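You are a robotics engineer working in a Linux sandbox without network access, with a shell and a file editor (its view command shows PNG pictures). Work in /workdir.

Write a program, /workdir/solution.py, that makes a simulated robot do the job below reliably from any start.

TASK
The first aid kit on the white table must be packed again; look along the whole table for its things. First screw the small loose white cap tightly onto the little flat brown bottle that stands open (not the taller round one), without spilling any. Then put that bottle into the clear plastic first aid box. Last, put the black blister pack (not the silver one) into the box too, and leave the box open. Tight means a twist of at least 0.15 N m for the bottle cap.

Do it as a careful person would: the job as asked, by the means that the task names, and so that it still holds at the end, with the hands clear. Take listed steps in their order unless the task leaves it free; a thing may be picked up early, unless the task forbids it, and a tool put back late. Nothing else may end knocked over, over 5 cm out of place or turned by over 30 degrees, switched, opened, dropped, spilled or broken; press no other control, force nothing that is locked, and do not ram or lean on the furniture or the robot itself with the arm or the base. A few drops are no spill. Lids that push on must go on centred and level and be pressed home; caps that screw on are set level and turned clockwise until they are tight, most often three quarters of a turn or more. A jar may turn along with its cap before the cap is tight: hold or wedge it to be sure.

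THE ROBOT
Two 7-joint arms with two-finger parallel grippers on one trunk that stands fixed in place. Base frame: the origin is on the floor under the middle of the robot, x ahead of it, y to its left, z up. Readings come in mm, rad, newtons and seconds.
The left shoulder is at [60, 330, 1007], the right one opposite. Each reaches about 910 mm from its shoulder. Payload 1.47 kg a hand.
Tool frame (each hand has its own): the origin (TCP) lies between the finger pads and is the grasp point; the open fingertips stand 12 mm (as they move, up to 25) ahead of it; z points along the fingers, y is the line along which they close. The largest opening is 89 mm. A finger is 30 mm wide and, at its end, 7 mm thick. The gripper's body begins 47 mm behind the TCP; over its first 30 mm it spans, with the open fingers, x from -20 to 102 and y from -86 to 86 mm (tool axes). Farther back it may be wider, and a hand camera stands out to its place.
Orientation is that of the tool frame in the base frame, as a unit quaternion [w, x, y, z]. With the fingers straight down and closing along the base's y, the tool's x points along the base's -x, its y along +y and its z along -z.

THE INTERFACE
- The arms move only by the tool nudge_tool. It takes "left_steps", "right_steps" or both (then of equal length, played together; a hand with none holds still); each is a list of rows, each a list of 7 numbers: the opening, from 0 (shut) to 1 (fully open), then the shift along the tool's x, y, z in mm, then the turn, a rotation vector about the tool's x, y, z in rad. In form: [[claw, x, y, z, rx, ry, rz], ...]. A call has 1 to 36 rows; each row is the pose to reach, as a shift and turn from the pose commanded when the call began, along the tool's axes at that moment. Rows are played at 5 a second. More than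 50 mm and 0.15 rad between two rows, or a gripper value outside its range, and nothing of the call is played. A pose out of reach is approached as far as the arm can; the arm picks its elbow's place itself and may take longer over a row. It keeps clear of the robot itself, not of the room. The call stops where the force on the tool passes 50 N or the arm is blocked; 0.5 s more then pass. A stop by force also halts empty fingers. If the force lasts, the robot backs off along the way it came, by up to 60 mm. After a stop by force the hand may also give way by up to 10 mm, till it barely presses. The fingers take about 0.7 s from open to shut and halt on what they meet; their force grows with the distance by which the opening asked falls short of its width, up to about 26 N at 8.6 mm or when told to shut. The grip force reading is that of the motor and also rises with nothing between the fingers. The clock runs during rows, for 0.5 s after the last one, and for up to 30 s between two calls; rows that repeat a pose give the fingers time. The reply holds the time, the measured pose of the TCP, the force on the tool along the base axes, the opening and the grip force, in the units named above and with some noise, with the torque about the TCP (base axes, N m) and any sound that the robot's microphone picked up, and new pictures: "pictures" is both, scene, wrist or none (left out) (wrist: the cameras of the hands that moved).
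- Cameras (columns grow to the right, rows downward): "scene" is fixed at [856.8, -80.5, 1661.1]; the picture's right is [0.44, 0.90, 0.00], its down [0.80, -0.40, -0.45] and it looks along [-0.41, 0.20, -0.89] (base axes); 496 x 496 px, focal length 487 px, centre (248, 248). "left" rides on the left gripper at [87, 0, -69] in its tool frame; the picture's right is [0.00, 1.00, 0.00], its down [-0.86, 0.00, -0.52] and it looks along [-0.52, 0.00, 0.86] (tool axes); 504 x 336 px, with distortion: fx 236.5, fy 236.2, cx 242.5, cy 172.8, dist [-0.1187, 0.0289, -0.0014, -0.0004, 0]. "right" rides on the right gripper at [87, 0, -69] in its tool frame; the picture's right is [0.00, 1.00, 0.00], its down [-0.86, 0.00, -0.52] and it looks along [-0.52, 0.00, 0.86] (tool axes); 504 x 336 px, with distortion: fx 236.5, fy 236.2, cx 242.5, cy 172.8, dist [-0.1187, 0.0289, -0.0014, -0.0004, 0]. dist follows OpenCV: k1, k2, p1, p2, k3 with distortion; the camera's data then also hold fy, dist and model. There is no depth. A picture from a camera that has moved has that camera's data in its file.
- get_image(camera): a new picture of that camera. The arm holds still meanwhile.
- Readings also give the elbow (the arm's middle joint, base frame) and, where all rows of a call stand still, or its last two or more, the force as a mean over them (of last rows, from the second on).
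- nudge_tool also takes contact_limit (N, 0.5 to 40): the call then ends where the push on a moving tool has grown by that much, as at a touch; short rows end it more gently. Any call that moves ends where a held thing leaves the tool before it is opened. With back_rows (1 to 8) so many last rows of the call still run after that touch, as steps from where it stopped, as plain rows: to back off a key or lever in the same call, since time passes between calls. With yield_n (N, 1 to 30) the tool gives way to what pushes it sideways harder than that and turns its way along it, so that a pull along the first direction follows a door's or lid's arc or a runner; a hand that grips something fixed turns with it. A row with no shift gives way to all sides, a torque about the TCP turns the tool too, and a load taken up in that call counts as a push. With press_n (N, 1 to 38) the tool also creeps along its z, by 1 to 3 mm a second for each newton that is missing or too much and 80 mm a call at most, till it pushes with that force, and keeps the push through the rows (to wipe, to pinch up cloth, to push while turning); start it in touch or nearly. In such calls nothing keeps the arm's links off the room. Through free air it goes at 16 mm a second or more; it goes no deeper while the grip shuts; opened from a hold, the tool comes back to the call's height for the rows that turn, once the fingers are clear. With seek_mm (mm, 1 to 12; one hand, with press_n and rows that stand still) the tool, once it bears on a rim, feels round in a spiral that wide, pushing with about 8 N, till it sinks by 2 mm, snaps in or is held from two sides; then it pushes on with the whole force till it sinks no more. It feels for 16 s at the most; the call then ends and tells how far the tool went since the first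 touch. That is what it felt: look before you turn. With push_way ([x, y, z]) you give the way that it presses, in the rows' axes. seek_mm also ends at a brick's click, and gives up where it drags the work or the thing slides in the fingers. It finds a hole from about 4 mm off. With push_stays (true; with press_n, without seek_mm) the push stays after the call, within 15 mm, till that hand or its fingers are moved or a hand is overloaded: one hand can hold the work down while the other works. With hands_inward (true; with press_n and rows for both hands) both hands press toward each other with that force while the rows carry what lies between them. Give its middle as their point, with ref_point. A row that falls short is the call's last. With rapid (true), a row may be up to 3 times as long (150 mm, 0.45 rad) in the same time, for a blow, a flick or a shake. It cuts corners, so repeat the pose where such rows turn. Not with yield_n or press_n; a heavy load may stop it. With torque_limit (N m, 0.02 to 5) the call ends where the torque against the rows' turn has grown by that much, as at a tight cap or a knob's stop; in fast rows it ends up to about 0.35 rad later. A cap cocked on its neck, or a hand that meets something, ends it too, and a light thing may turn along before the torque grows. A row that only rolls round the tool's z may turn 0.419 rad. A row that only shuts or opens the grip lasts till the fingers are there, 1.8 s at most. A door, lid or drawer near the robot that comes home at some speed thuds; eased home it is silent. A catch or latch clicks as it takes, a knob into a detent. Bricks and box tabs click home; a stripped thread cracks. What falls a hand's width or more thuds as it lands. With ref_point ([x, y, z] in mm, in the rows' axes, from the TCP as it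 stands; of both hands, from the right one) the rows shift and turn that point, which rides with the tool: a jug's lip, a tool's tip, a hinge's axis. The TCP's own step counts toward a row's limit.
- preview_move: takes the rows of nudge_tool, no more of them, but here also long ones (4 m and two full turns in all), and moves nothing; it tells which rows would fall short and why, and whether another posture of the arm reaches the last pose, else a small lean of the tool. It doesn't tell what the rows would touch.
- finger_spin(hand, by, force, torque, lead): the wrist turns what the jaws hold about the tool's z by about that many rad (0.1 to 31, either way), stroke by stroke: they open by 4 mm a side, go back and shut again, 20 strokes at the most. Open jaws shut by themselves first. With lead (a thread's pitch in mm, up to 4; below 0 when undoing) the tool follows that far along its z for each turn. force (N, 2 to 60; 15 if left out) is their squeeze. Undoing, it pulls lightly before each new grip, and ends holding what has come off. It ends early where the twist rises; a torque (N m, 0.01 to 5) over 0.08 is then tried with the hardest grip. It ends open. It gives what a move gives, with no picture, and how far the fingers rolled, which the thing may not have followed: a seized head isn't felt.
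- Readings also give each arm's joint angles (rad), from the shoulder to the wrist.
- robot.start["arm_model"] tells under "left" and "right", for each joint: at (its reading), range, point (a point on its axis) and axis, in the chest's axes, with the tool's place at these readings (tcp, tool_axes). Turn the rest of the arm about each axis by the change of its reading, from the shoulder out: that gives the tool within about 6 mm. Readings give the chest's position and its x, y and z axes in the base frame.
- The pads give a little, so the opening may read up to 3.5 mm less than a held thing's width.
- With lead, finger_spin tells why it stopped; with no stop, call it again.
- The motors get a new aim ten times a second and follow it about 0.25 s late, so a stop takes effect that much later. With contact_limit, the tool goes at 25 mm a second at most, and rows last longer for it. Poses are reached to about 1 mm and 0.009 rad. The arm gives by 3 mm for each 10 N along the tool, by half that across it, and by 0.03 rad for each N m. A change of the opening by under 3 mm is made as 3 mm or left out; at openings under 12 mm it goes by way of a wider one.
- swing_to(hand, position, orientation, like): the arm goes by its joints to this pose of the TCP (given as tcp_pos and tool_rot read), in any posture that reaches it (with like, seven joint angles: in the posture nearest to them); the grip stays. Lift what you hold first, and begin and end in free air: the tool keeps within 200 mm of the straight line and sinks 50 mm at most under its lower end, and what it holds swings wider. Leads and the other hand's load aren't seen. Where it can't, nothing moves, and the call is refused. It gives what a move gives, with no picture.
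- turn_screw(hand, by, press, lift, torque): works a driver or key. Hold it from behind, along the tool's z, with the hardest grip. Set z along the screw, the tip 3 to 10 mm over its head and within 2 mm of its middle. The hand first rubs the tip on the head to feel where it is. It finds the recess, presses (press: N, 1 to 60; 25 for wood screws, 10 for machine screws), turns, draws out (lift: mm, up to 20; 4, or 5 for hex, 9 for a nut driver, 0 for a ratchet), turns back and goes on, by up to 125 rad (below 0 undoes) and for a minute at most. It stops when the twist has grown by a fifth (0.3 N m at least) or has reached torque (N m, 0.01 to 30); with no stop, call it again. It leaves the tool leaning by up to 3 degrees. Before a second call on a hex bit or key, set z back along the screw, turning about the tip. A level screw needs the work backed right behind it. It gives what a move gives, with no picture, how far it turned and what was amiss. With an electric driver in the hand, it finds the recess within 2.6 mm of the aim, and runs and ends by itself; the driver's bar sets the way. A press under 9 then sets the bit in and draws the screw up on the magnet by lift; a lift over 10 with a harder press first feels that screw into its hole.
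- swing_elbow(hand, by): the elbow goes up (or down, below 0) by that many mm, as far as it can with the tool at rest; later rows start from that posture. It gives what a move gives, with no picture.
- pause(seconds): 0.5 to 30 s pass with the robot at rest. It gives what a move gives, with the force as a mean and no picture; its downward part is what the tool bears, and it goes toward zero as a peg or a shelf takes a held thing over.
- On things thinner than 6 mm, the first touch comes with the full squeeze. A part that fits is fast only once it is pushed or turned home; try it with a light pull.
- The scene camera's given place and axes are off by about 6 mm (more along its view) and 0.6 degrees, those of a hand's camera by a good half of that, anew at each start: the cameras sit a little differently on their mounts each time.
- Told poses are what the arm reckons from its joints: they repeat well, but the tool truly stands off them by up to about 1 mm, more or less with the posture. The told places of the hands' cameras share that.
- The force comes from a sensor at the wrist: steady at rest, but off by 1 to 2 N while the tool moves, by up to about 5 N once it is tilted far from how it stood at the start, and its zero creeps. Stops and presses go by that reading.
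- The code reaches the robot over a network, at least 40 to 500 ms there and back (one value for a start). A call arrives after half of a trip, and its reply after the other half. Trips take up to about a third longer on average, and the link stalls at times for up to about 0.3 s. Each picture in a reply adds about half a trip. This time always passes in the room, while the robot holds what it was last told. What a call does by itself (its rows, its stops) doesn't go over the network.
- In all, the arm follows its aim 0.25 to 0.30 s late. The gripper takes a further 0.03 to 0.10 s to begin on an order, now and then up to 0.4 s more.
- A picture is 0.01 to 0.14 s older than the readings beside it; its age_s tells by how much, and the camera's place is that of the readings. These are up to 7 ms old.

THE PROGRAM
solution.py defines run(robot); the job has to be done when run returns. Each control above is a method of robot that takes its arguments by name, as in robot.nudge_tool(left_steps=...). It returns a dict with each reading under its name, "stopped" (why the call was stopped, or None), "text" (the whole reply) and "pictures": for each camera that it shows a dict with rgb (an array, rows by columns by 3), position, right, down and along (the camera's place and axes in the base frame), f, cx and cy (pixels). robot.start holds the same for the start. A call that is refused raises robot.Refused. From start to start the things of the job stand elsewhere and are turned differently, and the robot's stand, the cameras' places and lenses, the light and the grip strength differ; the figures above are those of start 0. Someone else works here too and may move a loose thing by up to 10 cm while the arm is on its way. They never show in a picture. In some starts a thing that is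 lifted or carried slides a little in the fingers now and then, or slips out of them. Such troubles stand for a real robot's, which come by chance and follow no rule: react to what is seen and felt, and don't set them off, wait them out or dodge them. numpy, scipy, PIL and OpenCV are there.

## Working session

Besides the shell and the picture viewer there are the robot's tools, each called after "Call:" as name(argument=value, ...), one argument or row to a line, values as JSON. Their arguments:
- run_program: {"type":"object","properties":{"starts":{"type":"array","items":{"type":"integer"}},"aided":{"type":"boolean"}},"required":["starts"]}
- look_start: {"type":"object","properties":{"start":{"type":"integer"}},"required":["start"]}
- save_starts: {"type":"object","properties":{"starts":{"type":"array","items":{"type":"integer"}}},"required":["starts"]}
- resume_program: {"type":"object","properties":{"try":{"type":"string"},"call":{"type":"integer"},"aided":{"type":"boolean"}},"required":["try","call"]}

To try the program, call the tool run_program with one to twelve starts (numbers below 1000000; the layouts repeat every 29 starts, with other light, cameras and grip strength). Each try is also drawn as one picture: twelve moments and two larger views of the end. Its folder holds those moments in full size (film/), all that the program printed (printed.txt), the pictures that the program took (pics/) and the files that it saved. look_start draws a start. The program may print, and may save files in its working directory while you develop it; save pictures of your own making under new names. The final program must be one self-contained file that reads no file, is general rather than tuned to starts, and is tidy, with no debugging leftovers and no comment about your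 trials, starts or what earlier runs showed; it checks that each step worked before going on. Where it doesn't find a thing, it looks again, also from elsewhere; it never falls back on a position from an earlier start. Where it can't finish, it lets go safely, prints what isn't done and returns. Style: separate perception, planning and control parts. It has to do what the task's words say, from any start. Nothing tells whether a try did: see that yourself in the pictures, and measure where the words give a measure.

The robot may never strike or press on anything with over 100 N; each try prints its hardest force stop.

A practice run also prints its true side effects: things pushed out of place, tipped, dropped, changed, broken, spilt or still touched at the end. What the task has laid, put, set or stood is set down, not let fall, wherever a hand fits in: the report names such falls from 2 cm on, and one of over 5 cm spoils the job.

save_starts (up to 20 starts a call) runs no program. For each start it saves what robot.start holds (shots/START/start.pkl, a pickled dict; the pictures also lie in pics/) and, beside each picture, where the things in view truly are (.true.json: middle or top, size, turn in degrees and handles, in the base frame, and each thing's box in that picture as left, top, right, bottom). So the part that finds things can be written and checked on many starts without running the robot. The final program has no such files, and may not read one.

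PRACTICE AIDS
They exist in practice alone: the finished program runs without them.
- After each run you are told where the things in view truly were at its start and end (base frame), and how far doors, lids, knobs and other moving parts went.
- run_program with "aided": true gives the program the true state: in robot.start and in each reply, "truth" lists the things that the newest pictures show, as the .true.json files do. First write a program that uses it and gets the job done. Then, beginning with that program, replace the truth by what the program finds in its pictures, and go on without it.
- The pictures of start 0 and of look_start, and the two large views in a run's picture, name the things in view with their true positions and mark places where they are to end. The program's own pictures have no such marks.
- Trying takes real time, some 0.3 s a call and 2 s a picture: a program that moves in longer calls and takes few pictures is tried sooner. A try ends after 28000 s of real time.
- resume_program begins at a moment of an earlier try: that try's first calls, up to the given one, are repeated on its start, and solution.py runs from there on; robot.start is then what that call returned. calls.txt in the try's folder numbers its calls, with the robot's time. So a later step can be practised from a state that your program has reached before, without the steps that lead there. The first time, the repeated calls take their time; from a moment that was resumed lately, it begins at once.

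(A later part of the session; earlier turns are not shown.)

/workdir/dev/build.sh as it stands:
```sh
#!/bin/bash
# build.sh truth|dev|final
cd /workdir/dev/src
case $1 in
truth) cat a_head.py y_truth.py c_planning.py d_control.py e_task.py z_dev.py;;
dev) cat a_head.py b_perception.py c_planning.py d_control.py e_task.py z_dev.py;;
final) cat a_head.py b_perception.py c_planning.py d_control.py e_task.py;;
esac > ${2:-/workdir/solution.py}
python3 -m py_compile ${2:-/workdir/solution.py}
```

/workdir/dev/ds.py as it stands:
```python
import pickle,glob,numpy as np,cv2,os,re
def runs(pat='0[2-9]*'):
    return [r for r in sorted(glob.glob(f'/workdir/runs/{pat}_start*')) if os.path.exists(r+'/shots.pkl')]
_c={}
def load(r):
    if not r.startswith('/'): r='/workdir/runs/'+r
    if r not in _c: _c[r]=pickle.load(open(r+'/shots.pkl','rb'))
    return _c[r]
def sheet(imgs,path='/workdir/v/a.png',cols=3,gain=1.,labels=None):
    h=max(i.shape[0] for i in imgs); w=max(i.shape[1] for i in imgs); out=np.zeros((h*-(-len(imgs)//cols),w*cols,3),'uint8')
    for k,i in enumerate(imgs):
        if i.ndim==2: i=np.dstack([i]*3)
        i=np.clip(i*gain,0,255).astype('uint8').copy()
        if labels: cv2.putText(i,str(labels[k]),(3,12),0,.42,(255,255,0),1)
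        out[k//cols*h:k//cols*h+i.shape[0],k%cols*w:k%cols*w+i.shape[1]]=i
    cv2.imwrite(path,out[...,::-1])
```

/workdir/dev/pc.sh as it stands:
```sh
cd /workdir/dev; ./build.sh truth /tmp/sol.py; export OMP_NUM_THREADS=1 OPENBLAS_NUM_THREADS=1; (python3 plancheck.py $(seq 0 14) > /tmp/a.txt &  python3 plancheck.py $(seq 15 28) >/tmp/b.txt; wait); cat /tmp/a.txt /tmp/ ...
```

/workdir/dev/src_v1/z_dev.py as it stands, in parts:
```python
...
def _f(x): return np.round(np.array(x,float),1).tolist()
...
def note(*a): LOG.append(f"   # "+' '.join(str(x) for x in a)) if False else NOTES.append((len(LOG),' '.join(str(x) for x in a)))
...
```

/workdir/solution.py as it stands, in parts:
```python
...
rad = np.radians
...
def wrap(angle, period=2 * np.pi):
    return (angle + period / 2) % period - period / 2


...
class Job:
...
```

```bash
cd /workdir/dev; sed -n 290,570p src/c_planning.py
```

```text
def cap_pose(xy, height, yaw=STROKE[0]):
    """The right hand's pose with the foot of the held cap at a height over the table."""
    return CAP_GRIP.pose(Place(xy, z=TABLE_Z + height), yaw, 0.0)


def first(items):
    return next(filter(None, items), None)


class Planner:
    """Chooses grasps, places and routes that the arms can follow without touching anything."""

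    def __init__(self, arms, world):
        self.arms, self.world = arms, world

    # ---- for any thing ----

    def _arm_can(self, side, route, opening=FULL_OPENING):
        return self.arms[side].can_do(route, self.world.side_limit(), opening)

    def _rooms(self, plan, poses):
        """The room round the hand and the thing that it holds, at each of some poses."""
        kind = plan.grip.kind
        others = np.vstack([self.world.obstacles(kind), self.world.clutter_cloud()])
        tree, load = cKDTree(others), (solid(kind, plan.place) - plan.grasp.position) @ plan.grasp.axes
        return (min(clearance(pose, plan.grip.width, others), tree.query(pose.point(load))[0].min()) for pose in poses)

    def _doable(self, plan):
        way = along([plan.grasp.raised(plan.lift), *plan.onward[:-1]]) if plan.goal else []
        return all(room > 4 for room in self._rooms(plan, way)) and self._arm_can(plan.side, plan.route(), plan.grip.opening)

    def _best(self, rated, most=150):
        """The cheapest of (cost, plan) pairs that can be carried out."""
        return next((plan for _, plan in sorted(rated, key=lambda pair: pair[0])[:most] if self._doable(plan)), None)

    def _within_reach(self, side, pose):
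        return distance(pose.point((0, 0, -300))[:2], self.arms[side].base) < 745

    def _grasps(self, grip, sides, place=None, also=np.zeros((0, 3))):
        """(cost, plan) for each way of taking a thing that touches nothing else."""
        place, rated = place or self.world.places[grip.kind], []
        obstacles, clutter = np.vstack([self.world.obstacles(grip.kind), also]), self.world.clutter_cloud()
        for side, (rank, tilt), turn in product(sides, enumerate(grip.tilts), grip.turns):
            azimuth = self.arms[side].azimuth(place.xy)
            twist = wrap(place.yaw + rad(turn) - azimuth)
            grasp = grip.pose(place, azimuth + twist, rad(tilt))
            room = clearance(grasp, grip.opening, obstacles)
            if room > 5 and self._within_reach(side, grasp):
                cost = (8 * rank + 3 * abs(twist) + distance(place.xy, self.arms[side].base) / 20
                        - min(room, 20) - 3 * clearance(grasp, grip.opening, clutter, 10))
                rated.append((cost, Plan(side, grip, place, grasp)))
        return rated

    def _free_spots(self, near, room, kind):
        """Spots of bare table with this much room round them, the nearest first."""
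        spots = np.array(list(product(np.arange(-300, 301, 15), repeat=2))) + near
        spots = spots[self.world.footprints(kind).query(spots)[0] > room]
        return sorted((spot for spot in spots if self.world.beyond(spot) < 45),
                      key=lambda spot: distance(spot, near) + self.world.beyond(spot))

    def _low_ways(self, kind, goal):
        """Ways over bare table to a goal, as their corners: from roomy ones to narrow ones."""
        start, taken = self.world.places[kind].xy, self.world.footprints(kind)

        def free(a, b, room):
            spots = np.linspace(a, b, 40)
            leaving = taken.query(start)[0] - 2 + np.linalg.norm(spots - start, axis=1) / 4
            return np.all(taken.query(spots)[0] >= np.minimum(np.minimum(room, leaving), taken.query(goal)[0] - 2))

        for room in (55, 80, 40):
            if free(start, goal, room):
                yield []
            else:
                corners = [spot for spot in self._free_spots((start + goal) / 2, room, kind)
                           if free(start, spot, room) and free(spot, goal, room)]
                if corners:
                    yield [min(corners, key=lambda spot: distance(start, spot) + distance(spot, goal))]

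    def _releases(self, grasps, goal, least_room=3):
        """(cost, plan, pose) for each pose in which a grasp sets its thing down, as it stood, at a goal."""
        obstacles = self.world.obstacles(grasps[0][1].grip.kind) if grasps else None
        for cost, plan in grasps:
            grip, period = plan.grip, PERIOD[plan.grip.kind]
            least = wrap(goal.yaw - plan.place.yaw, period)
            for turn in (least, least - np.copysign(period, least)):
                release = grip.pose(goal, plan.grasp.yaw + turn, plan.grasp.tilt)
                room = clearance(release, grip.width + 10, obstacles) if self._within_reach(plan.side, release) else 0
                if room > least_room:
                    yield cost + 4 * abs(turn) - min(room, 15), plan._replace(goal=goal), release

    def _low_carry(self, grasps, goal, lift):
        """Move a thing just over the table, turning it on the way or at the goal."""
        for corners in self._low_ways(grasps[0][1].grip.kind, goal.xy) if grasps else ():
            rated = []
            for (cost, plan, release), late in product(self._releases(grasps, goal), (False, True)):
                yaw = plan.grasp.yaw if late else (plan.grasp.yaw + release.yaw) / 2
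                way = [plan.grip.pose(goal._replace(xy=xy), yaw, release.tilt) for xy in corners + late * [goal.xy]] + [release]
                onward = (*(pose.raised(lift) for pose in way), release)
                rated.append((cost + late, plan._replace(lift=lift, onward=onward)))
            plan = self._best(rated)
            if plan:
                return plan
        return None

    def _high_carry(self, plan, low, release, height):
        """Stay low for as long as the table is bare, then rise by a height, go across and come down."""
        way = along([low, release.raised(low.position[2] - release.position[2])])
        roomy = list(takewhile(lambda pair: pair[1] > 29, zip(way, self._rooms(plan, way))))
        foot = roomy[-1][0] if roomy else low
        top = foot.raised(height)
        return plan._replace(onward=(low, foot, top, release.raised(top.position[2] - release.position[2]), release))

    def _over_the_rim(self, grasps, goal, least_room=3):
        return self._best([(cost, self._high_carry(plan._replace(lift=LOW_LIFT), plan.grasp.raised(LOW_LIFT), release,
                                                   RIM_HEIGHT + SLIDE_ROOM - LOW_LIFT))
                           for cost, plan, release in self._releases(grasps, goal, least_room)])

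    def shift(self, grips, goal):
        """Move a thing across the table: just over it where the way is free, else over what lies between."""
        return (first(self._low_carry(self._grasps(grip, self.arms), goal, LOW_LIFT) for grip in grips)
                or first(self._over_the_rim(self._grasps(grip, self.arms), goal) for grip in grips))

    def nearer_spot(self, kind, side):
        """A roomy spot where a thing is within easy reach of a hand."""
        base, place = self.arms[side].base, self.world.places[kind]
        spots = self._free_spots(base + (place.xy - base) * min(1, 560 / distance(place.xy, base)), 90, kind)
        return first(Place(spot, place.yaw) for spot in spots if distance(spot, place.xy) > 30)

    # ---- for the capping ----

    def is_station(self, place):
        """Whether both hands can work on the bottle at this place."""
        hold = HoldPlan.at(place)
        others = np.vstack([self.world.obstacles("bottle"), self.world.clutter_cloud()])
        strokes = [cap_pose(place.xy, BOTTLE_HEIGHT + 40)] + [cap_pose(place.xy, 76, yaw) for yaw in STROKE]
        return (abs(place.yaw - HOLD_YAW) < rad(8) and clearance(hold.grasp, hold.grip.opening, others) > 10
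                and self._arm_can("left", hold.route()) and self._arm_can("right", strokes))

    def station(self):
        """A place for the bottle where it can be held and capped, with room to pick up the cap."""
        between_hands = (self.arms["left"].base + self.arms["right"].base) / 2 + (510, -20)
        cap = self.world.places.get("cap")
        for spot in self._free_spots(between_hands, 60, "bottle")[:200]:
            clear_of_cap = not cap or min(distance(spot + k * heading(HOLD_YAW), cap.xy) for k in (0, 70, 140)) > 105
            if clear_of_cap and self.is_station(Place(spot, HOLD_YAW)):
                return Place(spot, HOLD_YAW)
        return None

    def fetch_cap(self, hold):
        """The right hand takes the cap, upright, and brings it over the held bottle."""
        holder = hold.grasp.point(np.vstack([hand_corners(hold.grip.width), at_height(ring(45), -70)]))
        lift = BOTTLE_HEIGHT + 35
        above = cap_pose(hold.place.xy, lift)
        return self._best([(cost + 6 * abs(plan.grasp.yaw - above.yaw), plan._replace(lift=lift, onward=(above,)))
                           for cost, plan in self._grasps(CAP_GRIP._replace(tilts=(0,)), ["right"], also=holder)])

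    # ---- for the box ----

    def box_lookouts(self, tilt):
        """Two poses from which the left hand's camera looks down into the box."""
        xy = self.world.places["box"].xy
        routes = ([Pose(at_height(xy + (-70, middle + aside), TABLE_Z + height), 0.0, tilt) for aside in (40, -40)]
                  for height in (170, 220, 270) for middle in (0, -40))
        return first(route for route in routes if self._arm_can("left", route))

    def _in_box(self, *ignored):
        obstacles = self.world.obstacles(*ignored)
        return obstacles[np.all(np.abs(self.world.places["box"].local(obstacles)) < LID_HALF, axis=1)]

    def _floor_places(self, half, turns, obstacles):
        """(room, place) for each place on the box's floor where a thing fits, square with the walls."""
        box, taken = self.world.places["box"], cKDTree(obstacles[:, :2])
        footprint = np.array(list(product(*(np.linspace(-h, h, 9) for h in half))))
        spots = box.points(list(product(*(np.arange(-h + 20, h - 19, 3) for h in FLOOR_HALF))))[:, :2]
        places = [Place(xy, wrap(box.yaw, np.pi) + rad(turn), box.z + FLOOR_HEIGHT) for xy in spots for turn in turns]
        rooms = [taken.query(place.points(footprint)[:, :2])[0].min() for place in places]
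        return [(room, place) for room, place in zip(rooms, places) if room > 3]

    def berths(self):
        """The pack's berths, the roomiest first. The fingertips come to stand on the box's floor."""
        obstacles, berths = self._in_box("pack"), []
        for _, goal in self._floor_places((max(PACK_HALF),) * 2, (0, 90, -90), obstacles):
            for tilt in (0, 10):
                berth = Berth(goal, PACK_GRIP._replace(tip_height=0).pose(goal, goal.yaw, rad(tilt)))
                if distance(berth.release.point((0, 0, -300))[:2], self.arms["left"].base) < 715:
                    berths.append(berth._replace(room=berth.gaps(obstacles).min() - tilt / 10))
                    break
        return sorted((berth for berth in berths if berth.room > 1), key=lambda berth: -berth.room)

    def stow_bottle(self):
        """The left hand stands the bottle in the box, where it leaves room for the pack."""
        places = self._floor_places(BOTTLE_HALF, (0, 90), self._in_box("bottle"))
        if not places:
            return None
        rooms, goals = map(list, zip(*places))
        clouds = np.array([solid("bottle", goal) for goal in goals])
        spared = np.zeros(len(goals))
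        for berth in self.berths()[:200]:
            unsure = np.flatnonzero((spared < min(berth.room, 12))
                                    & (np.linalg.norm(clouds.mean(axis=1)[:, :2] - berth.goal.xy, axis=1) > 55))
            gaps = berth.gaps(clouds[unsure].reshape(-1, 3)).reshape(len(unsure), clouds.shape[1]).min(axis=1)
            spared[unsure] = np.maximum(spared[unsure], np.minimum(gaps, berth.room))
        grasps = [self._grasps(grip, ["left"]) for grip in BODY_GRIPS]
        inside = self.world.in_box(self.world.places["bottle"].xy)
        order = np.argsort(-np.minimum(spared, rooms) - spared / 10)
        for least in (7, 5, 3):
            for options in grasps:
                fitting = (goals[k] for k in order if min(spared[k], rooms[k]) > least
                           and first(self._releases(options, goals[k], least)))
                plan = first(self._low_carry(options, goal, LOW_LIFT) if inside else self._over_the_rim(options, goal, least)
                             for goal in islice(fitting, 6))
                if plan:
                    return plan
        return None

    # ---- for the pack ----

    def _edge_spots(self, inset=PACK_INSET):
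        """Places along the table's edge, the nearest to the pack first."""
        edge = self.world.edge
        aside = edge.local(self.world.places["pack"].xy)[1]
        for shift in sorted(range(-450, 101, 15), key=abs):
            place = Place(edge.points((inset, aside + shift))[:2], edge.yaw)
            if place.xy[1] < self.world.side_limit() - 105:
                yield place

    def edge_touch(self):
        """Poses in which the left hand's fingers, hanging in front of the table, go to meet its edge."""
        things = np.vstack([self.world.obstacles(), self.world.clutter_cloud()])
        for spot in self._edge_spots():
            grasp = PACK_GRIP._replace(width=DRAG_GRIP.width).pose(spot, spot.yaw, 0.0)
            way = [grasp.shifted(np.r_[inward * heading(spot.yaw), 0]) for inward in (-12, 14)]
            if (clearance(way[1], DRAG_GRIP.width, things) > 10
                    and self._arm_can("left", [over(way[0], DRAG_GRIP.width), *way], DRAG_GRIP.width)):
                return way
        return None

    def _edge_grasp(self, spot):
        grasp = PACK_GRIP.pose(spot, spot.yaw, 0.0)
        lift = LOW_LIFT - PACK_GRIP.tip_height
        inboard = grasp.shifted(np.r_[55 * heading(spot.yaw), lift])
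        plan = EdgePlan("left", PACK_GRIP, spot, grasp, lift, (inboard,))
        roomy = min(self._rooms(plan, [grasp, inboard])) > 8
        return plan if roomy and self._arm_can("left", plan.route()) else None

    def drag_pack(self):
        """Slide the pack under the fingertips to a place at the table's edge where the left hand can take it."""
        start = self.world.places["pack"]
        turn = wrap(self.world.edge.yaw - start.yaw, PERIOD["pack"])
        for spot in islice(filter(self._edge_grasp, self._edge_spots()), 4):
            if abs(spot.local(start.xy)[1]) > 60:        # a long way along the edge ends well inside it
                spot = spot._replace(xy=spot.points((35, 0))[:2])
            # The fingertips press on the half that stays over the table.
            press = start._replace(xy=start.xy + 8 * heading(spot.yaw - turn))
            goal = Place(spot.points((8, 0))[:2], start.yaw + turn)
            grasps = [(cost, plan._replace(place=press)) for cost, plan in self._grasps(DRAG_GRIP, ["left"], press)]
            plan = self._low_carry(grasps, goal, 0.0)
            if plan and abs(plan.onward[-1].yaw - plan.grasp.yaw - turn) < 0.01:
                return plan._replace(place=start, goal=spot)
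        return None

    def pack_overhangs(self):
        """The grasp on the pack, if it lies ready for that."""
        pack, edge = self.world.places["pack"], self.world.edge
        inset, aside = edge.local(pack.xy)
        if not overhangs(inset, pack.yaw - edge.yaw):
            return None
        return self._edge_grasp(Place(edge.points((PACK_INSET, aside))[:2], edge.yaw))

    def stow_pack(self):
        """The left hand takes the overhanging pack, carries it over the rim and the bottle, and lays it in the box."""
        plan = self.pack_overhangs()
        if plan is None:
            return None
        height = FLOOR_HEIGHT + FACE_GRIP.top + 12 - LOW_LIFT
        return self._best([(-berth.room, self._high_carry(plan._replace(goal=berth.goal), plan.onward[0], berth.release, height))
                           for berth in self.berths()[:40]])
```

```bash
cd /workdir/dev; cat src/d_control.py src/z_dev.py
```

```text
# ======================================================================================================
# Control
# ======================================================================================================

class Setback(Exception):
    """A step did not work, and is to be tried again from a fresh look."""


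class Link:
    """The robot's controls, with the newest readings."""

    def __init__(self, robot):
        self.robot, self.readings = robot, dict(robot.start)

    def call(self, control, **arguments):
        try:
            reply = getattr(self.robot, control)(**arguments)
        except self.robot.Refused as refusal:
            raise Setback(f"{control} was refused: {refusal}") from refusal
        self.readings.update(reply)
        return reply


class Hand:
    """Moves and feels with one hand."""
    MOST_ROWS = 36

    def __init__(self, link, arm):
        self.link, self.arm, self.side = link, arm, arm.side
        self.opening = FULL_OPENING                 # as asked for
        self.yaw = np.pi                            # tells which whole turn the wrist is in
        self.way_out = []                           # poses that lead back to free air

    def _read(self, name):
        return np.array(self.link.readings[f"{self.side}_{name}"])

    @property
    def axes(self):
        return Rotation.from_quat(np.roll(self._read("tool_rot"), -1)).as_matrix()

    @property
    def pose(self):
        axes = self.axes
        yaw = self.yaw + wrap(np.arctan2(axes[0, 1], -axes[1, 1]) - self.yaw)
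        return Pose(self._read("tcp_pos"), yaw, np.arctan2(axes[2, 0], -axes[2, 2]))

    @property
    def width(self):
        return float(self._read("gripper_width"))

    @property
    def twist(self):
        """The torque against a clockwise turn about the vertical."""
        return float(self._read("torque")[2])

    def holds(self, width, squeeze=6.0):
        return abs(self.width - width) < 5 and self._read("gripper_force") > squeeze

    def _play(self, poses, **options):
        """Go through poses as rows; tells why the robot stopped early, if it did."""
        for first in range(0, len(poses), self.MOST_ROWS):
            here, axes, part = self.pose, self.axes, poses[first:first + self.MOST_ROWS]
            rows = [[self.opening / FULL_OPENING, *(pose.position - here.position) @ axes,
                     *Rotation.from_matrix(axes.T @ pose.axes).as_rotvec()] for pose in part]
            reply = self.link.call("nudge_tool", pictures="none", **options,
                                   **{f"{self.side}_steps": np.array(rows).tolist()})
            self.yaw = (here.yaw + part[-1].yaw) / 2
            if reply["stopped"]:
                return reply["stopped"]
        return None

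    def try_move(self, target, step=45.0, turn=0.13, **options):
        poses = self.pose.towards(target, step, turn) + [target]
        while len(poses) > 20 and abs(poses[-1].yaw - self.pose.yaw) > 2.4:      # a row turns by under half a turn
            stop, poses = self._play(poses[:16], **options), poses[16:]
            if stop:
                return stop
        return self._play(poses, **options)

    def move(self, target, **options):
        stop = self.try_move(target, **options)
        if stop or distance(self.pose.position, target.position) > 8:
            raise Setback(f"the {self.side} hand did not get through: {stop or 'out of reach'}")

    def feel_down(self, depth, force=3.0):
        """Sink slowly until the hand or what it holds touches; tells whether it did."""
        return self.try_move(self.pose.raised(-depth), step=1.0, contact_limit=force) is not None

    def set_fingers(self, opening, pose=None):
        self.opening = float(np.clip(opening, 0, FULL_OPENING))
        pose = pose or self.pose
        return self._play([pose] * 4)

    def seek(self, radius):
        """Press lightly and feel round until what is held sinks into place."""
        self._play([self.pose] * 3, press_n=6, seek_mm=radius)

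    def swing(self, pose):
        joints = self.arm.posture(pose)
        if joints is None:
            raise Setback(f"the {self.side} arm has no posture for a pose")
        orientation = np.roll(Rotation.from_matrix(pose.axes).as_quat(), 1)
        reply = self.link.call("swing_to", hand=self.side, position=pose.position.tolist(),
                               orientation=orientation.tolist(), like=joints.tolist())
        self.yaw = pose.yaw
        if reply["stopped"]:
            raise Setback(f"the {self.side} arm's swing was stopped: {reply['stopped']}")

    def withdraw(self):
        """Go back up to free air."""
        if self.pose.position[2] < SWING_Z - 30:
            if not self.way_out and over(self.pose, self.width).position[2] > self.pose.position[2] + 5:
                self.way_out = [over(self.pose, self.width)]
            while self.way_out:
                self.move(self.way_out.pop(0))
            self.move(self.arm.entry(self.pose))
        self.way_out = []

    def travel(self, pose, opening=None):
        """Go to a pose by way of free air, arriving in the plain posture."""
        self.withdraw()
        self.swing(self.arm.entry(pose))
        self.opening = self.opening if opening is None else opening
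        self.move(pose)

    def park(self):
        rest = Pose(np.array([430.0, self.arm.base[1] - 10 * self.arm.sign, SWING_Z + 40]), 0.0, 0.0)
        if distance(self.pose.position, rest.position) > 10:
            self.withdraw()
            self.swing(rest)

    def grasp(self, pose, grip):
        """Go down round a thing and close on it; tells whether it is held."""
        self.move(pose, step=3, contact_limit=3)
        self.set_fingers(grip.width + 8, pose)
        for opening in grip.closing:
            self.set_fingers(opening, pose)
            if self.holds(grip.width, 12):
                break
        return self.holds(grip.width)

    def carry(self, pose, grip, step):
        """Move with a thing in the fingers; tells whether it is still there."""
        for _ in range(3):
            stop = self.try_move(pose, step=step, turn=step / 170)
            if not self.holds(grip.width):
                self.set_fingers(self.opening)
                if not self.holds(grip.width):
                    return False
            elif stop:
                break
            if not stop:
                return True
        raise Setback(f"the {self.side} hand did not get through with its load")

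    def drag(self, way):
        """Press lightly on what lies under the fingertips and slide it along a way."""
        if not self.feel_down(16, force=2.5):
            raise Setback("the fingertips found nothing to press on")
        start = self.pose
        way = [start] + [pose.raised(start.position[2] - pose.position[2]) for pose in way]
        stop = self._play([pose for a, b in zip(way, way[1:]) for pose in a.towards(b, 6, 0.04)] + way[-1:] * 2, press_n=4)
        if stop:
            raise Setback(f"the sliding was stopped: {stop}")

    def set_down(self, release):
        """Lower what is held until it bears, and let go. It may hang lower in the fingers than it was taken."""
        high = self.pose.position[2] - release.position[2] > SLIDE_ROOM + 6
        if not (high and self.try_move(release.raised(SLIDE_ROOM), step=5, contact_limit=4)):
            self.try_move(release.raised(-6), step=1.5, contact_limit=3)
        if abs(self.pose.position[2] - release.position[2] - SLIDE_ROOM / 2) > SLIDE_ROOM / 2 + 5:
            raise Setback("what is held does not bear where it should")
        self.set_fingers(self.width + 10, self.pose.raised(0.5))




# ---------------- development overlay ----------------
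import pickle, time, traceback
LOG=[]; SHOTS=[]; T0=time.time()
def _f(x): return np.round(np.array(x,float),1).tolist()
_call=Link.call
def call(self,control,**a):
    import sys
    st=[]; f=sys._getframe(1)
    while f:
        if f.f_code.co_name not in('_play','try_move','run','call','<module>','_run') and f.f_code.co_filename==call.__code__.co_filename: st.append(f.f_code.co_name)
        f=f.f_back
    tag='/'.join(st[::-1]); r=_call(self,control,**a); R=self.readings
    if r.get('truth') is not None:
        self.truth=r['truth']
    if control=='get_image':
        c=a['camera']; SHOTS.append(dict(tag=tag,cam=c,pic=r['pictures'][c],truth=r.get('truth'),n=len(LOG)+1,
            **{k:R.get(c+'_'+k) for k in('tcp_pos','tool_rot','gripper_width')})); LOG.append(f"{len(LOG)+1} {tag} pic {c}")
    else:
        h=a.get('hand') or ('left' if 'left_steps' in a else 'right'); g=lambda k:R[h+'_'+k]
        A=Rotation.from_quat(np.roll(g('tool_rot'),-1)).as_matrix()
        LOG.append(f"{len(LOG)+1} {R['t']} {h[0]} {tag} {g('tcp_pos')} y{np.degrees(np.arctan2(A[0,1],-A[1,1])):.0f} t{np.degrees(np.arctan2(A[2,0],-A[2,2])):.0f} F{g('force')} Tz{g('torque')[2]} w{g('gripper_width')}/{g('gripper_force')} q{_f(g('joint angles'))} e{g('elbow')[1]:.0f} {(r['stopped'] or '')[22:95]} {[l for l in r['text'].splitlines() if 'sound' in l or 'heard' in l] or ''}".replace(', ',','))
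    return r
Link.call=call
def note(*a): LOG.append(f"   # "+' '.join(str(x) for x in a)) if False else NOTES.append((len(LOG),' '.join(str(x) for x in a)))
NOTES=[]
_run=run
def run(robot):
    try: _run(robot)
    except Exception as e:
        print('FAILED',repr(e)[:200]); note(traceback.format_exc())
    finally:
        out=[]
        for i,l in enumerate(['start']+LOG):
            out.append(l); out+=['    # '+t for n,t in NOTES if n==i]
        open('log.txt','w').write('\n'.join(out)+'\n')
        pickle.dump(dict(shots=SHOTS,start={k:v for k,v in robot.start.items()}),open('shots.pkl','wb'))
```

```bash
cd /workdir/dev; cat src/e_task.py; cat plancheck.py; cat p/h.py
```

```text
# ======================================================================================================
# The job
# ======================================================================================================

NAMES = {"bottle": "flat brown bottle", "cap": "white cap", "pack": "black blister pack", "box": "first aid box"}
TIGHT_TWIST = 0.15
AIMED_TWIST = 0.23
MOST_ATTEMPTS = 5

# The part of the room where the table's things may lie, and the spots over it from which the hands look for them.
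TABLE_AREA = (np.array([260.0, -900.0]), np.array([1000.0, 540.0]))
LOOKOUTS = ([("left", (700, 200, 1000)), ("left", (560, 250, 1000)), ("left", (450, 280, 1000)),
             ("right", (700, -160, 1000)), ("right", (560, -200, 1000)), ("right", (450, -130, 1000))],
            [("left", (640, 300, 1060)), ("left", (520, 60, 1060)),
             ("right", (620, -30, 1060)), ("right", (680, -450, 1100)), ("right", (500, -520, 1100))])
LOOK_TILT = rad(25)         # the hand's camera then looks straight down


class Job:
    def __init__(self, robot):
        self.link = Link(robot)
        arms = {side: Arm(robot.start, side) for side in ("left", "right")}
        self.hands = {side: Hand(self.link, arm) for side, arm in arms.items()}
        self.left, self.right = self.hands["left"], self.hands["right"]
        self.world = World()
        self.planner = Planner(arms, self.world)
        self.eyes = Eyes(self.link)
        self.holding = {}           # by side: the plan under which a thing is carried; None for one held where it stands
        self.edge_felt = False

    # ---- looking ----

    def locate(self, kind, views, area, near=None):
        place = FINDERS[kind](views, area, near)
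        if place:
            self.world.note(kind, place)
        return place

    def survey(self, *kinds):
        """Find things anywhere on the table or in the box, looking from more places until all are found."""
        views, wanted = [], list(kinds)
        for lookouts in LOOKOUTS:
            for side, group in groupby(lookouts, key=lambda lookout: lookout[0]):
                hand = self.hands[side]
                hand.withdraw()
                for _, position in group:
                    hand.swing(Pose(np.array(position, float), 0.0, LOOK_TILT))
                    if hand.opening < FULL_OPENING:
                        hand.set_fingers(FULL_OPENING)
                    views.append(self.eyes.view(hand))
                hand.park()
            wanted = [kind for kind in wanted if not self.locate_anywhere(kind, views)]
            if not wanted:
                return views
        raise Setback("the " + " and the ".join(NAMES[kind] for kind in wanted) + " could not be found")

    def locate_anywhere(self, kind, views):
        box = None if kind == "box" else self.world.places.get("box")
        if kind == "cap" and "bottle" in self.world.places and wears_cap(views, self.world.places["bottle"]):
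            self.world.places.pop("cap", None)
            return True
        return bool(self.locate(kind, views, Area(*TABLE_AREA, box))
                    or box and kind != "cap" and self.locate(kind, views, Area.round(box.xy, 120, box, inside=True)))

    def look_again(self, hand, kind):
        """Find a thing near its last known place in a new picture of a hand's camera."""
        last = self.world.places[kind]
        area = Area.round(last.xy, 130, self.world.places["box"], self.world.in_box(last.xy))
        return self.locate(kind, [self.eyes.view(hand)], area, last)

    def look_round(self):
        views = self.survey("box", "bottle", "cap", "pack")
        self.world.edge = table_edge(views, self.world.seen_at)
        if self.world.edge is None:
            raise Setback("the table's edge could not be found")
        known = [solid(kind, place) for kind, place in self.world.places.items()]
        self.world.clutter = table_clutter(views, Area(*TABLE_AREA), self.world.edge, known)

    def inspect_box(self, *kinds):
        """Measure the box and map what lies in it; tells which of some things are among that."""
        self.right.park()
        poses = self.planner.box_lookouts(LOOK_TILT)
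        if poses is None:
            raise Setback("the box is out of reach")
        self.left.travel(poses[0], FULL_OPENING)
        views = [self.eyes.view(self.left)]
        self.left.move(poses[1])
        views.append(self.eyes.view(self.left))
        box = self.locate("box", views, Area.round(self.world.places["box"].xy, 130))
        if box is None:
            raise Setback("the box is not where it was")
        inside = {kind for kind in kinds if self.locate(kind, views, Area.round(box.xy, 120, box, inside=True))}
        self.world.contents = box_contents(views, box, [solid(kind, self.world.places[kind]) for kind in inside])
        return inside

    def feel_edge(self):
        """Feel exactly how far away the table's edge is."""
        hand, way = self.left, self.planner.edge_touch()
        if way is None:
            raise Setback("the table's edge is out of reach")
        hand.travel(over(way[0], DRAG_GRIP.width), DRAG_GRIP.width)
        hand.move(over(way[0], hand.opening, TABLE_Z + 12))
        hand.move(way[0], step=3, contact_limit=3)
        touched = hand.try_move(way[1], step=1.0, contact_limit=2.5)
        touch = hand.pose.point((FINGER_HALF - 0.5, 0, 0))[:2]
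        hand.move(way[0])
        if not touched:
            raise Setback("the table's edge is not where it was seen")
        self.world.edge, self.edge_felt = self.world.edge._replace(xy=touch), True

    # ---- taking and putting ----

    def reach(self, make_plan):
        """Bring the fingers over a thing, looking on the way; a thing that has moved is planned for anew."""
        for _ in range(4):
            plan = make_plan()
            if plan is None:
                return None
            hand, kind = self.hands[plan.side], plan.grip.kind
            for other in self.hands.values():
                if other is not hand and other.side not in self.holding:
                    other.park()
            hand.travel(plan.approach()[0], plan.grip.opening)
            hand.way_out = [plan.approach()[0]]
            plan = self.look_and_adjust(hand, plan)
            if plan:
                hand.move(plan.approach()[1], step=20)
                if self.still_there(hand, kind):
                    return plan
                hand.move(plan.approach()[0], step=20)
                plan = self.look_and_adjust(hand, plan)
            if plan:
                hand.move(plan.approach()[1], step=20)
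                return plan
        raise Setback(f"the {NAMES[kind]} does not stay in place")

    def still_there(self, hand, kind):
        """Whether a close look shows a thing where it was measured from farther off."""
        known = self.world.places[kind]
        seen = self.look_again(hand, kind)
        if seen and distance(seen.xy, known.xy) < 8 and abs(wrap(seen.yaw - known.yaw, PERIOD[kind])) < rad(12):
            self.world.places[kind] = known
            return True
        return False

    def look_and_adjust(self, hand, plan):
        """The plan for the thing's place as it is seen now; None if a new plan is needed."""
        kind = plan.grip.kind
        place = self.look_again(hand, kind)
        if place:
            return plan.adjusted(place)
        hand.withdraw()
        if not self.look_again(hand, kind):
            raise Setback(f"the {NAMES[kind]} is not where it was")
        return None

    def close_on(self, plan):
        if not self.hands[plan.side].grasp(plan.grasp, plan.grip):
            raise Setback(f"the fingers did not close on the {NAMES[plan.grip.kind]}")
        self.holding[plan.side] = None

    def carry(self, plan, poses, step):
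        hand = self.hands[plan.side]
        self.holding[plan.side], hand.way_out = plan, []
        for pose in poses:
            if distance(pose.position, hand.pose.position) + 100 * abs(pose.yaw - hand.pose.yaw) < 2.5:
                continue
            if not hand.carry(pose, plan.grip, step):
                del self.holding[plan.side]
                raise Setback(f"the {NAMES[plan.grip.kind]} slipped out of the fingers")

    def transfer(self, make_plan, step=15.0):
        """Take a thing and set it down at its goal; tells whether there was a way to."""
        plan = self.reach(make_plan)
        if plan is None:
            return False
        hand = self.hands[plan.side]
        self.close_on(plan)
        self.carry(plan, [plan.grasp.raised(plan.lift), *plan.onward[:-1]], step)
        hand.set_down(plan.onward[-1])
        del self.holding[plan.side]
        self.world.note(plan.grip.kind, plan.goal)
        hand.move(over(hand.pose, hand.width), step=15)
        return True

    def bring_nearer(self, grips, side):
        goal = self.planner.nearer_spot(grips[0].kind, side)
        if goal is None or not self.transfer(lambda: self.planner.shift(grips, goal), step=11):
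            raise Setback(f"there is no room to take the {NAMES[grips[0].kind]}")

    # ---- capping the bottle ----

    def bottle_place(self):
        place = self.world.places["bottle"]
        return place._replace(yaw=HOLD_YAW + wrap(place.yaw - HOLD_YAW, np.pi))

    def plan_hold(self):
        return HoldPlan.at(self.bottle_place()) if self.planner.is_station(self.bottle_place()) else None

    def hold_bottle(self):
        """Stand the bottle where both hands can work on it, and hold it there with the left hand."""
        for _ in range(4):
            hold = self.reach(self.plan_hold)
            if hold:
                self.close_on(hold)
                return hold
            goal = self.planner.station()
            if goal is None or not self.transfer(lambda: self.planner.shift(BODY_GRIPS, goal), step=11):
                raise Setback("there is no way to bring the bottle between the hands")
        raise Setback("the bottle does not stay between the hands")

    def seat_cap(self, plan, hold):
        """Set the held cap on the neck; gives the hand's pose with the cap sunk over it."""
        hand, rim = self.right, plan.grasp.position[2] + BOTTLE_HEIGHT
        for radius in (4, 6, 8):
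            self.carry(plan, [cap_pose(hold.place.xy, BOTTLE_HEIGHT + 35)], 20)
            neck = find_neck(self.eyes.view(hand), hold.place)
            if neck is None:
                raise Setback("the bottle's mouth is not to be seen")
            hand.move(cap_pose(neck, BOTTLE_HEIGHT + 10), step=5, contact_limit=4)
            hand.feel_down(24)
            touch = hand.pose.position[2]
            if touch > rim - CAP_SEAT_DEPTH + 2:
                hand.seek(radius)
            height = hand.pose.position[2]
            sunk = touch - height > CAP_SEAT_DEPTH - 2 or abs(rim - CAP_SEAT_DEPTH - height) < 2
            if sunk and abs(rim - CAP_SEAT_DEPTH - height) < 7 and hand.holds(CAP_GRIP.width):
                return hand.pose._replace(yaw=STROKE[0], tilt=0.0)
            hand.move(hand.pose.raised(12), step=4)
        raise Setback("the cap did not go onto the neck")

    def put_cap_on(self, hold):
        plan = self.reach(lambda: self.planner.fetch_cap(hold))
        if plan is None:
            self.let_go()
            self.bring_nearer([CAP_GRIP], "right")
            raise Setback("the cap had to be moved within reach")
        self.close_on(plan)
        self.carry(plan, [plan.grasp.raised(plan.lift)], 20)
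        seat = self.seat_cap(plan, hold)
        self.holding["right"] = None
        del self.world.places["cap"]
        return seat

    def take_cap_on_neck(self, hold):
        """Take hold of a cap that sits on the neck already."""
        seat = cap_pose(hold.place.xy, BOTTLE_HEIGHT - CAP_SEAT_DEPTH)
        self.right.travel(seat.raised(45), CAP_GRIP.opening)
        self.close_on(Plan("right", CAP_GRIP, hold.place, seat))
        return seat

    def screw_cap(self, seat):
        """Turn the seated cap clockwise, stroke by stroke, until the wrist feels that it is tight."""
        hand, done, best, slack = self.right, 0.0, 0.0, self.right.twist

        def pose(yaw):
            return seat._replace(yaw=yaw).raised(-THREAD_PITCH * (done + STROKE[0] - yaw) / (2 * np.pi))

        for stroke in range(12):
            if stroke:
                hand.set_fingers(CAP_GRIP.width + 11)
                hand.move(pose(STROKE[0]))
                slack = hand.twist
                hand.set_fingers(0, pose(STROKE[0]))
                if not hand.holds(CAP_GRIP.width) or not self.left.holds(FACE_GRIP.width):
                    raise Setback("the cap or the bottle is no longer in the fingers")
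            if best < 0.06:
                hand.try_move(pose(STROKE[1]), torque_limit=0.08)
            while best < AIMED_TWIST and hand.pose.yaw > STROKE[1] + rad(3):
                hand.try_move(pose(hand.pose.yaw - rad(4)))
                best = max(best, hand.twist - slack)
            done += STROKE[0] - hand.pose.yaw
            if best >= AIMED_TWIST or (best > TIGHT_TWIST + 0.03 and STROKE[0] - hand.pose.yaw > rad(60)):
                break
        return best, done

    def cap_bottle(self):
        hold = self.hold_bottle()
        seat = self.put_cap_on(hold) if "cap" in self.world.places else self.take_cap_on_neck(hold)
        twist, angle = self.screw_cap(seat)
        if twist < TIGHT_TWIST:
            raise Setback("the cap does not get tight")
        print(f"The cap is tight: {twist:.2f} N m after {np.degrees(angle):.0f} degrees.")

    # ---- packing ----

    def stow_bottle(self):
        if self.inspect_box("bottle") and self.planner.berths():
            return
        if not self.transfer(self.planner.stow_bottle):
            self.bring_nearer(BODY_GRIPS, "left")
            raise Setback("the bottle had to be moved within reach")
        if not self.inspect_box("bottle"):
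            raise Setback("the bottle is not to be seen in the box")

    def slide_pack_to_edge(self):
        for _ in range(6):
            if self.planner.pack_overhangs():
                return
            plan = self.reach(self.planner.drag_pack)
            if plan is None:
                break
            hand = self.hands[plan.side]
            hand.drag(plan.onward[:-1])
            hand.way_out = []
            hand.move(over(hand.pose, hand.width), step=20)
            self.world.note("pack", plan.goal)
            if not self.look_again(hand, "pack"):
                raise Setback("the pack did not come along")
        raise Setback("there is no way to slide the pack to the table's edge")

    def stow_pack(self):
        if not self.world.in_box(self.world.places["pack"].xy):
            if not self.edge_felt:
                self.feel_edge()
            self.slide_pack_to_edge()
            self.inspect_box("bottle")
            if not self.transfer(self.planner.stow_pack):
                raise Setback("there is no way to take the pack into the box")
        if self.inspect_box("bottle", "pack") != {"bottle", "pack"}:
            raise Setback("the bottle and the pack are not both to be seen in the box")

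    # ---- the whole ----

    def put_back(self, hand, plan):
        """Set a carried thing down on bare table: a bottle that is just over it at once, else where it came from."""
        release = plan.refuge()
        height = hand.pose.position[2] - release.position[2]
        if plan.grip.kind == "bottle" and abs(height) < 2 * LOW_LIFT and not self.world.in_box(hand.pose.position):
            release = hand.pose.raised(-height)
        else:
            safe = max(height, RIM_HEIGHT + SLIDE_ROOM)
            for pose in (hand.pose.raised(safe - height), release.raised(safe)):
                hand.carry(pose, plan.grip, 15)
        hand.set_down(release)

    def let_go(self):
        """Put down whatever is carried, open both hands and take them away."""
        for hand in (self.right, self.left):
            plan = self.holding.pop(hand.side, None)
            if plan and hand.holds(plan.grip.width):
                self.put_back(hand, plan)
            elif over(hand.pose, hand.width).position[2] > hand.pose.position[2] + 5:
                hand.set_fingers(hand.width + (10 if self.world.in_box(hand.pose.position) else 22))
            hand.park()

    def persist(self, step, *kinds):
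        """Do a step; after a setback let go, look for its things anew and do it again. Tells whether it got done."""
        for attempt in range(1, MOST_ATTEMPTS + 1):
            try:
                self.let_go()
                if attempt > 1 and kinds:
                    self.survey("box", *kinds)
                step()
                return True
            except Setback as setback:
                print(f"Attempt {attempt}: {setback}.")
        return False

    def run(self):
        steps = [("find the things on the table", self.look_round),
                 ("screw the cap onto the bottle", self.cap_bottle, "bottle", "cap"),
                 ("put the bottle into the box", self.stow_bottle, "bottle"),
                 ("put the black blister pack into the box", self.stow_pack, "pack")]
        while steps and self.persist(*steps[0][1:]):
            steps.pop(0)
        if not self.persist(lambda: None):
            steps.append(("take the hands away",))
        print("Not done: " + "; ".join(step[0] for step in steps) + "." if steps else "The kit is packed.")


def run(robot):
    Job(robot).run()
import sys,time; sys.path[:0]=['/tmp','/workdir/dev']
from sol import *
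import cam
D=np.degrees
def desc(p): return None if p is None else f"{p.side[0]} w{p.grip.width:.0f}/{p.grip.tip_height:.0f} y{D(p.grasp.yaw):.0f} t{D(p.grasp.tilt):.0f}"+(f">y{D(p.onward[-1].yaw):.0f}"+(f" t{D(p.onward[-1].tilt):.0f}" if p.onward[-1].tilt!=p.grasp.tilt else '')+f" n{len(p.onward)}" if p.onward else '')
G=lambda c,h:np.array(list(product(np.linspace(-h[0],h[0],int(h[0]/3)),np.linspace(-h[1],h[1],int(h[1]/3)))))+c
def world(i):
    T=cam.truth(i); w=World(); N={'bottle':'antiseptic bottle','cap':'bottle cap','pack':'blister pack','box':'first aid box'}
    for k in('box','bottle','pack','cap'):
        t=[t for t in T if t['name']==N[k] and 'centre' in t and (k!='pack' or t['centre'][1]>-150)]
        w.note(k,Place(np.array(t[0]['centre'][:2]),rad(t[0].get('yaw',0))) if t else Place(w.places['box'].xy+(-126,-321)))
    w.clutter=w.places['box'].points(outline((35,21))+(44,-163))[:,:2]; w.edge=Place(w.places['box'].xy+(-235,0),0.); return w
R=lambda v:'(%d,%d)'%tuple(np.round(v))
if __name__=='__main__':
  for i in map(int,sys.argv[1:]) if sys.argv[1:] else range(29):
    t0=time.time(); S=cam.start(i); arms={s:Arm(S,s) for s in('left','right')}; w=world(i); P=Planner(arms,w); box=w.places['box']
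    st=P.station(); out=[str(i),R(box.xy),'W',st and R(st.xy)]
    if st:
        out+=['|',desc(P.shift(BODY_GRIPS,st))]; w.note('bottle',st); out+=['| cap',bool(P.fetch_cap(HoldPlan.at(st)))]; del w.places['cap']
        w.contents=box.points(np.vstack([G((-47,-81),(13,21)),G((-42,6),(14,35)),G((0,80),(55,16))]))[:,:2]; t1=time.time(); p=P.stow_bottle(); out+=['| B',desc(p),'%.0fs'%(time.time()-t1)]
        if p:
            out+=[R(box.local(p.goal.xy)),round(clearance(p.onward[-1],p.grip.width+10,w.obstacles('bottle')))]; w.note('bottle',p.goal); out+=['| T',bool(P.edge_touch())]
            for k in range(3):
                p=P.stow_pack()
                if p: break
                q=P.drag_pack(); out+=['| D',desc(q)]
                if not q: break
                out+=[R(box.local(q.goal.xy))]; w.note('pack',q.goal)
            out+=['| P',desc(p)]
            if p: out+=[R(box.local(p.goal.xy)),round(Berth(p.goal,p.onward[-1]).gaps(w.obstacles('pack')).min())]
    print(*out,'%.0fs'%(time.time()-t0),flush=True)
import sys,os; sys.path.insert(0,'/workdir/dev')
for _f in('a_head','b_perception','c_planning'): exec(compile(open(f'/workdir/dev/src/{_f}.py').read(),_f+'.py','exec'))
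import ds
def rot(q): return Rotation.from_quat(np.roll(q,-1)).as_matrix()
_e={}
def errors(r):
    if r not in _e:
        d=ds.load(r); _e[r]={}
        for side in('left','right'):
            S=[s for s in d['shots'] if s['cam']==side and s['gripper_width']>88][:2]
            im=-np.max([s['pic']['rgb'].mean(2) for s in S],0).astype('f')
            _e[r][side]=mount_error(Camera.of(S[0]['pic']).seen_from(S[0]['tcp_pos'],rot(S[0]['tool_rot'])),im,S[0]['gripper_width'])
    return _e[r]
def camera(r,s): return Camera.of(s['pic']).corrected(errors(r)[s['cam']][0])
TN={'bottle':'antiseptic bottle','cap':'bottle cap','pack':'blister pack','box':'first aid box'}
def tr(s,kind):
    for t in s['truth'] or []:
        if t['name']==TN[kind] and (kind!='pack' or t['centre'][1]>-150): return t
def uniq():
    seen={}
    for r in ds.runs(): seen[r.split('start')[1]]=r
    return list(seen.values())
def crop(img,uv,half,out=128):
    M=np.array([[out/2/half,0,out/2-uv[0]*out/2/half],[0,out/2/half,out/2-uv[1]*out/2/half]])
    return cv2.warpAffine(img,M,(out,out),flags=cv2.INTER_CUBIC)
def norm(rgb):
    return np.clip(rgb/np.percentile(rgb,80)*170,0,255).astype('uint8')
def view(r,s):
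    c=camera(r,s); rgb=s['pic']['rgb']
    return View(rgb,c,hand_mask(c.seen_from(s['tcp_pos'],rot(s['tool_rot'])),s['gripper_width'],rgb.shape[:2]))
def tplace(t): return Place(np.array(t['centre'][:2]),rad(t['yaw']),t['foot_top_z'][0])
def survey(r):
    S=[s for s in ds.load(r)['shots'] if 'survey' in s['tag'] and s['cam']!='scene'][:4]
    T={k:next((tr(s,k) for s in S if tr(s,k)),None) for k in TN}
    return [view(r,s) for s in S],T
def err(p,t,kind):
    per={'bottle':np.pi,'pack':np.pi,'box':np.pi,'cap':1e-6}[kind]
    return np.r_[p.xy-t['centre'][:2],np.degrees(wrap(p.yaw-rad(t['yaw']),per))].round(1)
import time
```

```bash
cd /workdir/dev; sed -i 's/build.sh truth/build.sh final/' pc.sh
python3 - <<'E'
p='src/z_dev.py'; s=open(p).read()
s=s.replace("NOTES=[]\n","""NOTES=[]
TN={'bottle':'antiseptic bottle','cap':'bottle cap','pack':'blister pack','box':'first aid box'}
def _true(link,kind):
    for t in getattr(link,'truth',None) or []:
        if t['name']==TN[kind] and 'centre' in t and (kind!='pack' or t['centre'][1]>-150): return t
_locate=Job.locate
def locate(self,kind,views,area,near=None):
    t0=time.process_time(); p=_locate(self,kind,views,area,near); t=_true(self.link,kind)
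    e=''
    if p and t: e='ERR '+str(_f([*(p.xy-t['centre'][:2]),np.degrees(wrap(p.yaw-rad(t['yaw']),np.pi if kind!='cap' else 1e-6))]))
    elif t: e='TRUE '+str(t['centre'])
    note('locate',kind,'in'*area.inside,p and _f([*p.xy,np.degrees(p.yaw)]),e,'%.1fs'%(time.process_time()-t0)); return p
Job.locate=locate
_neck=find_neck
def find_neck(view,bottle):
    p=_neck(view,bottle); note('neck',None if p is None else _f(p),'bottle',_f(bottle.xy)); return p
_edge=table_edge
def table_edge(*a):
    p=_edge(*a); note('edge',p and _f([*p.xy,np.degrees(p.yaw)])); return p
_print=print
def print(*a): note('PRINT',*a); _print(*a)
""")
open(p,'w').write(s)
E
./build.sh dev && echo ok; python3 -m pyflakes /workdir/solution.py 2>&1 | head; cat p/t12.py p/t13.py
```

```text
ok
python3.13: No module named pyflakes
from h import *
import collections,sys
G=collections.defaultdict(list); ims=[];lab=[]
for r in ds.runs(sys.argv[1]):
    S=ds.load(r)['shots']; box=None
    for i,s in enumerate(S):
        tag=s['tag']
        if s['cam']=='scene': continue
        if tr(s,'box'): box=tplace(tr(s,'box'))._replace(z=730.)
        if 'survey' in tag: continue
        v=view(r,s)
        if 'seat_cap' in tag:
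            t=tr(s,'bottle'); xy=find_neck(v,tplace(t)._replace(xy=np.array(t['centre'][:2])+(5,-4)))
            G['neck'].append(np.r_[xy-t['centre'][:2],0] if xy is not None else [99,99,0]); continue
        if 'inspect_box' in tag:
            if 'inspect_box' in S[i-1]['tag'] and S[i-1]['n']>s['n']-4 and (i<2 or S[i-2]['n']<s['n']-7 or 'inspect_box' not in S[i-2]['tag']):
                V=[view(r,S[i-1]),v]; b=find_box(V,Area.round(box.xy+(7,5),130)); G['box'].append(err(b,tr(s,'box'),'box')); known=[]
                for k in('bottle','pack'):
                    t=tr(s,k); isin=bool(t) and np.all(np.abs(box.local(t['centre']))<MOUTH_HALF); p=FINDERS[k](V,Area.round(b.xy,120,b,True))
                    if bool(p)!=isin: print('inbox',k,r[-11:],i,isin)
                    elif p: G['in '+k].append(err(p,t,k))
                    if p: known.append(solid(k,p))
                if len(ims)<12 and len(known)<2:
                    C=box_contents(V,b,known); g=grid((-80,-120),(80,120),.7); im=np.nan_to_num(V[0].laid_flat(V[0].colour,b.points(g,19.5))**.6*220).clip(0,255).astype('uint8')
                    for q in b.local(C): a,c=((q+(80,120))/.7).astype(int); im[a:a+2,c:c+2]=(255,0,0)
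                    ims.append(im[::-1,::-1]); lab.append(r[-11:])
            continue
        k='pack' if 'stow_pack' in tag else 'bottle' if 'bottle/' in tag.replace('cap_bottle/','') else 'cap'
        t=tr(s,k)
        if not t or t['tilt']>3 or not 'look_again' in tag: continue
        p0=tplace(t); near=p0._replace(xy=p0.xy+(1.5,-1),yaw=p0.yaw+.05); inside=bool(np.all(np.abs(box.local(p0.xy))<MOUTH_HALF))
        if not v.shows(v.camera.project(t['centre'])) and k!='pack': continue
        p=FINDERS[k]([v],Area.round(near.xy,130,box,inside),near); g=k+(' close' if distance(v.camera.origin,t['centre'])<180 else '')+(' drag' if 'slide' in tag else '')+(' hold' if 'hold_bottle/reach' in tag else '')
        if p is None: print('none',g,r[-11:],i); continue
        e=err(p,t,k); e[2]=wrap(e[2],90); G[g].append(e)
        if np.abs(e[:2]).max()>4 or abs(e[2])>5: print(g,r[-11:],i,e)
for g,E in G.items(): E=np.array(E); print(g,len(E),'med',np.median(E,0).round(2),'sd',E.std(0).round(2),'max',np.abs(E).max(0).round(1))
if ims: ds.sheet(ims,cols=4,labels=lab)
from h import *
out={True:[],False:[]}
for r in ds.runs('02[1-8]'):
    S=ds.load(r)['shots']
    for i,s in enumerate(S):
        if 'inspect_box' in s['tag'] and 'inspect_box' in S[i-1]['tag'] and tr(s,'box') and s['cam']=='left' and abs(s['tcp_pos'][1]-S[i-1]['tcp_pos'][1]-60)<9:
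            V=[view(r,S[i-1]),view(r,s)]; b=tplace(tr(s,'box'))._replace(z=730.); A=Area.round(b.xy,120,b,True); t=tr(s,'pack')
            fl=np.mean([np.median(c.mean(1)) for c in colours(V,b.points(grid((-60,-100),(60,100),8).reshape(-1,2),5.5))])
            for sc,g in [c for c in PACK.search(V,A.low,A.high,A.z) if A.holds(c[1].xy)][:3]:
                q,p=max((PACK.fit(V,g._replace(yaw=g.yaw+turn)) for turn in(0,np.pi/2)),key=lambda x:x[0])
                gr=[np.percentile(c.mean(1),[50,80]) for c in colours(V,p.points(patch(26),2))]
                if gr: out[bool(t and distance(p.xy,t['centre'][:2])<8)].append((sc,q,*np.min(gr,0),*(np.min(gr,0)/fl)))
for k,v in out.items(): v=np.array(v); print(k,len(v),v.min(0).round(2),v.max(0).round(2))
```

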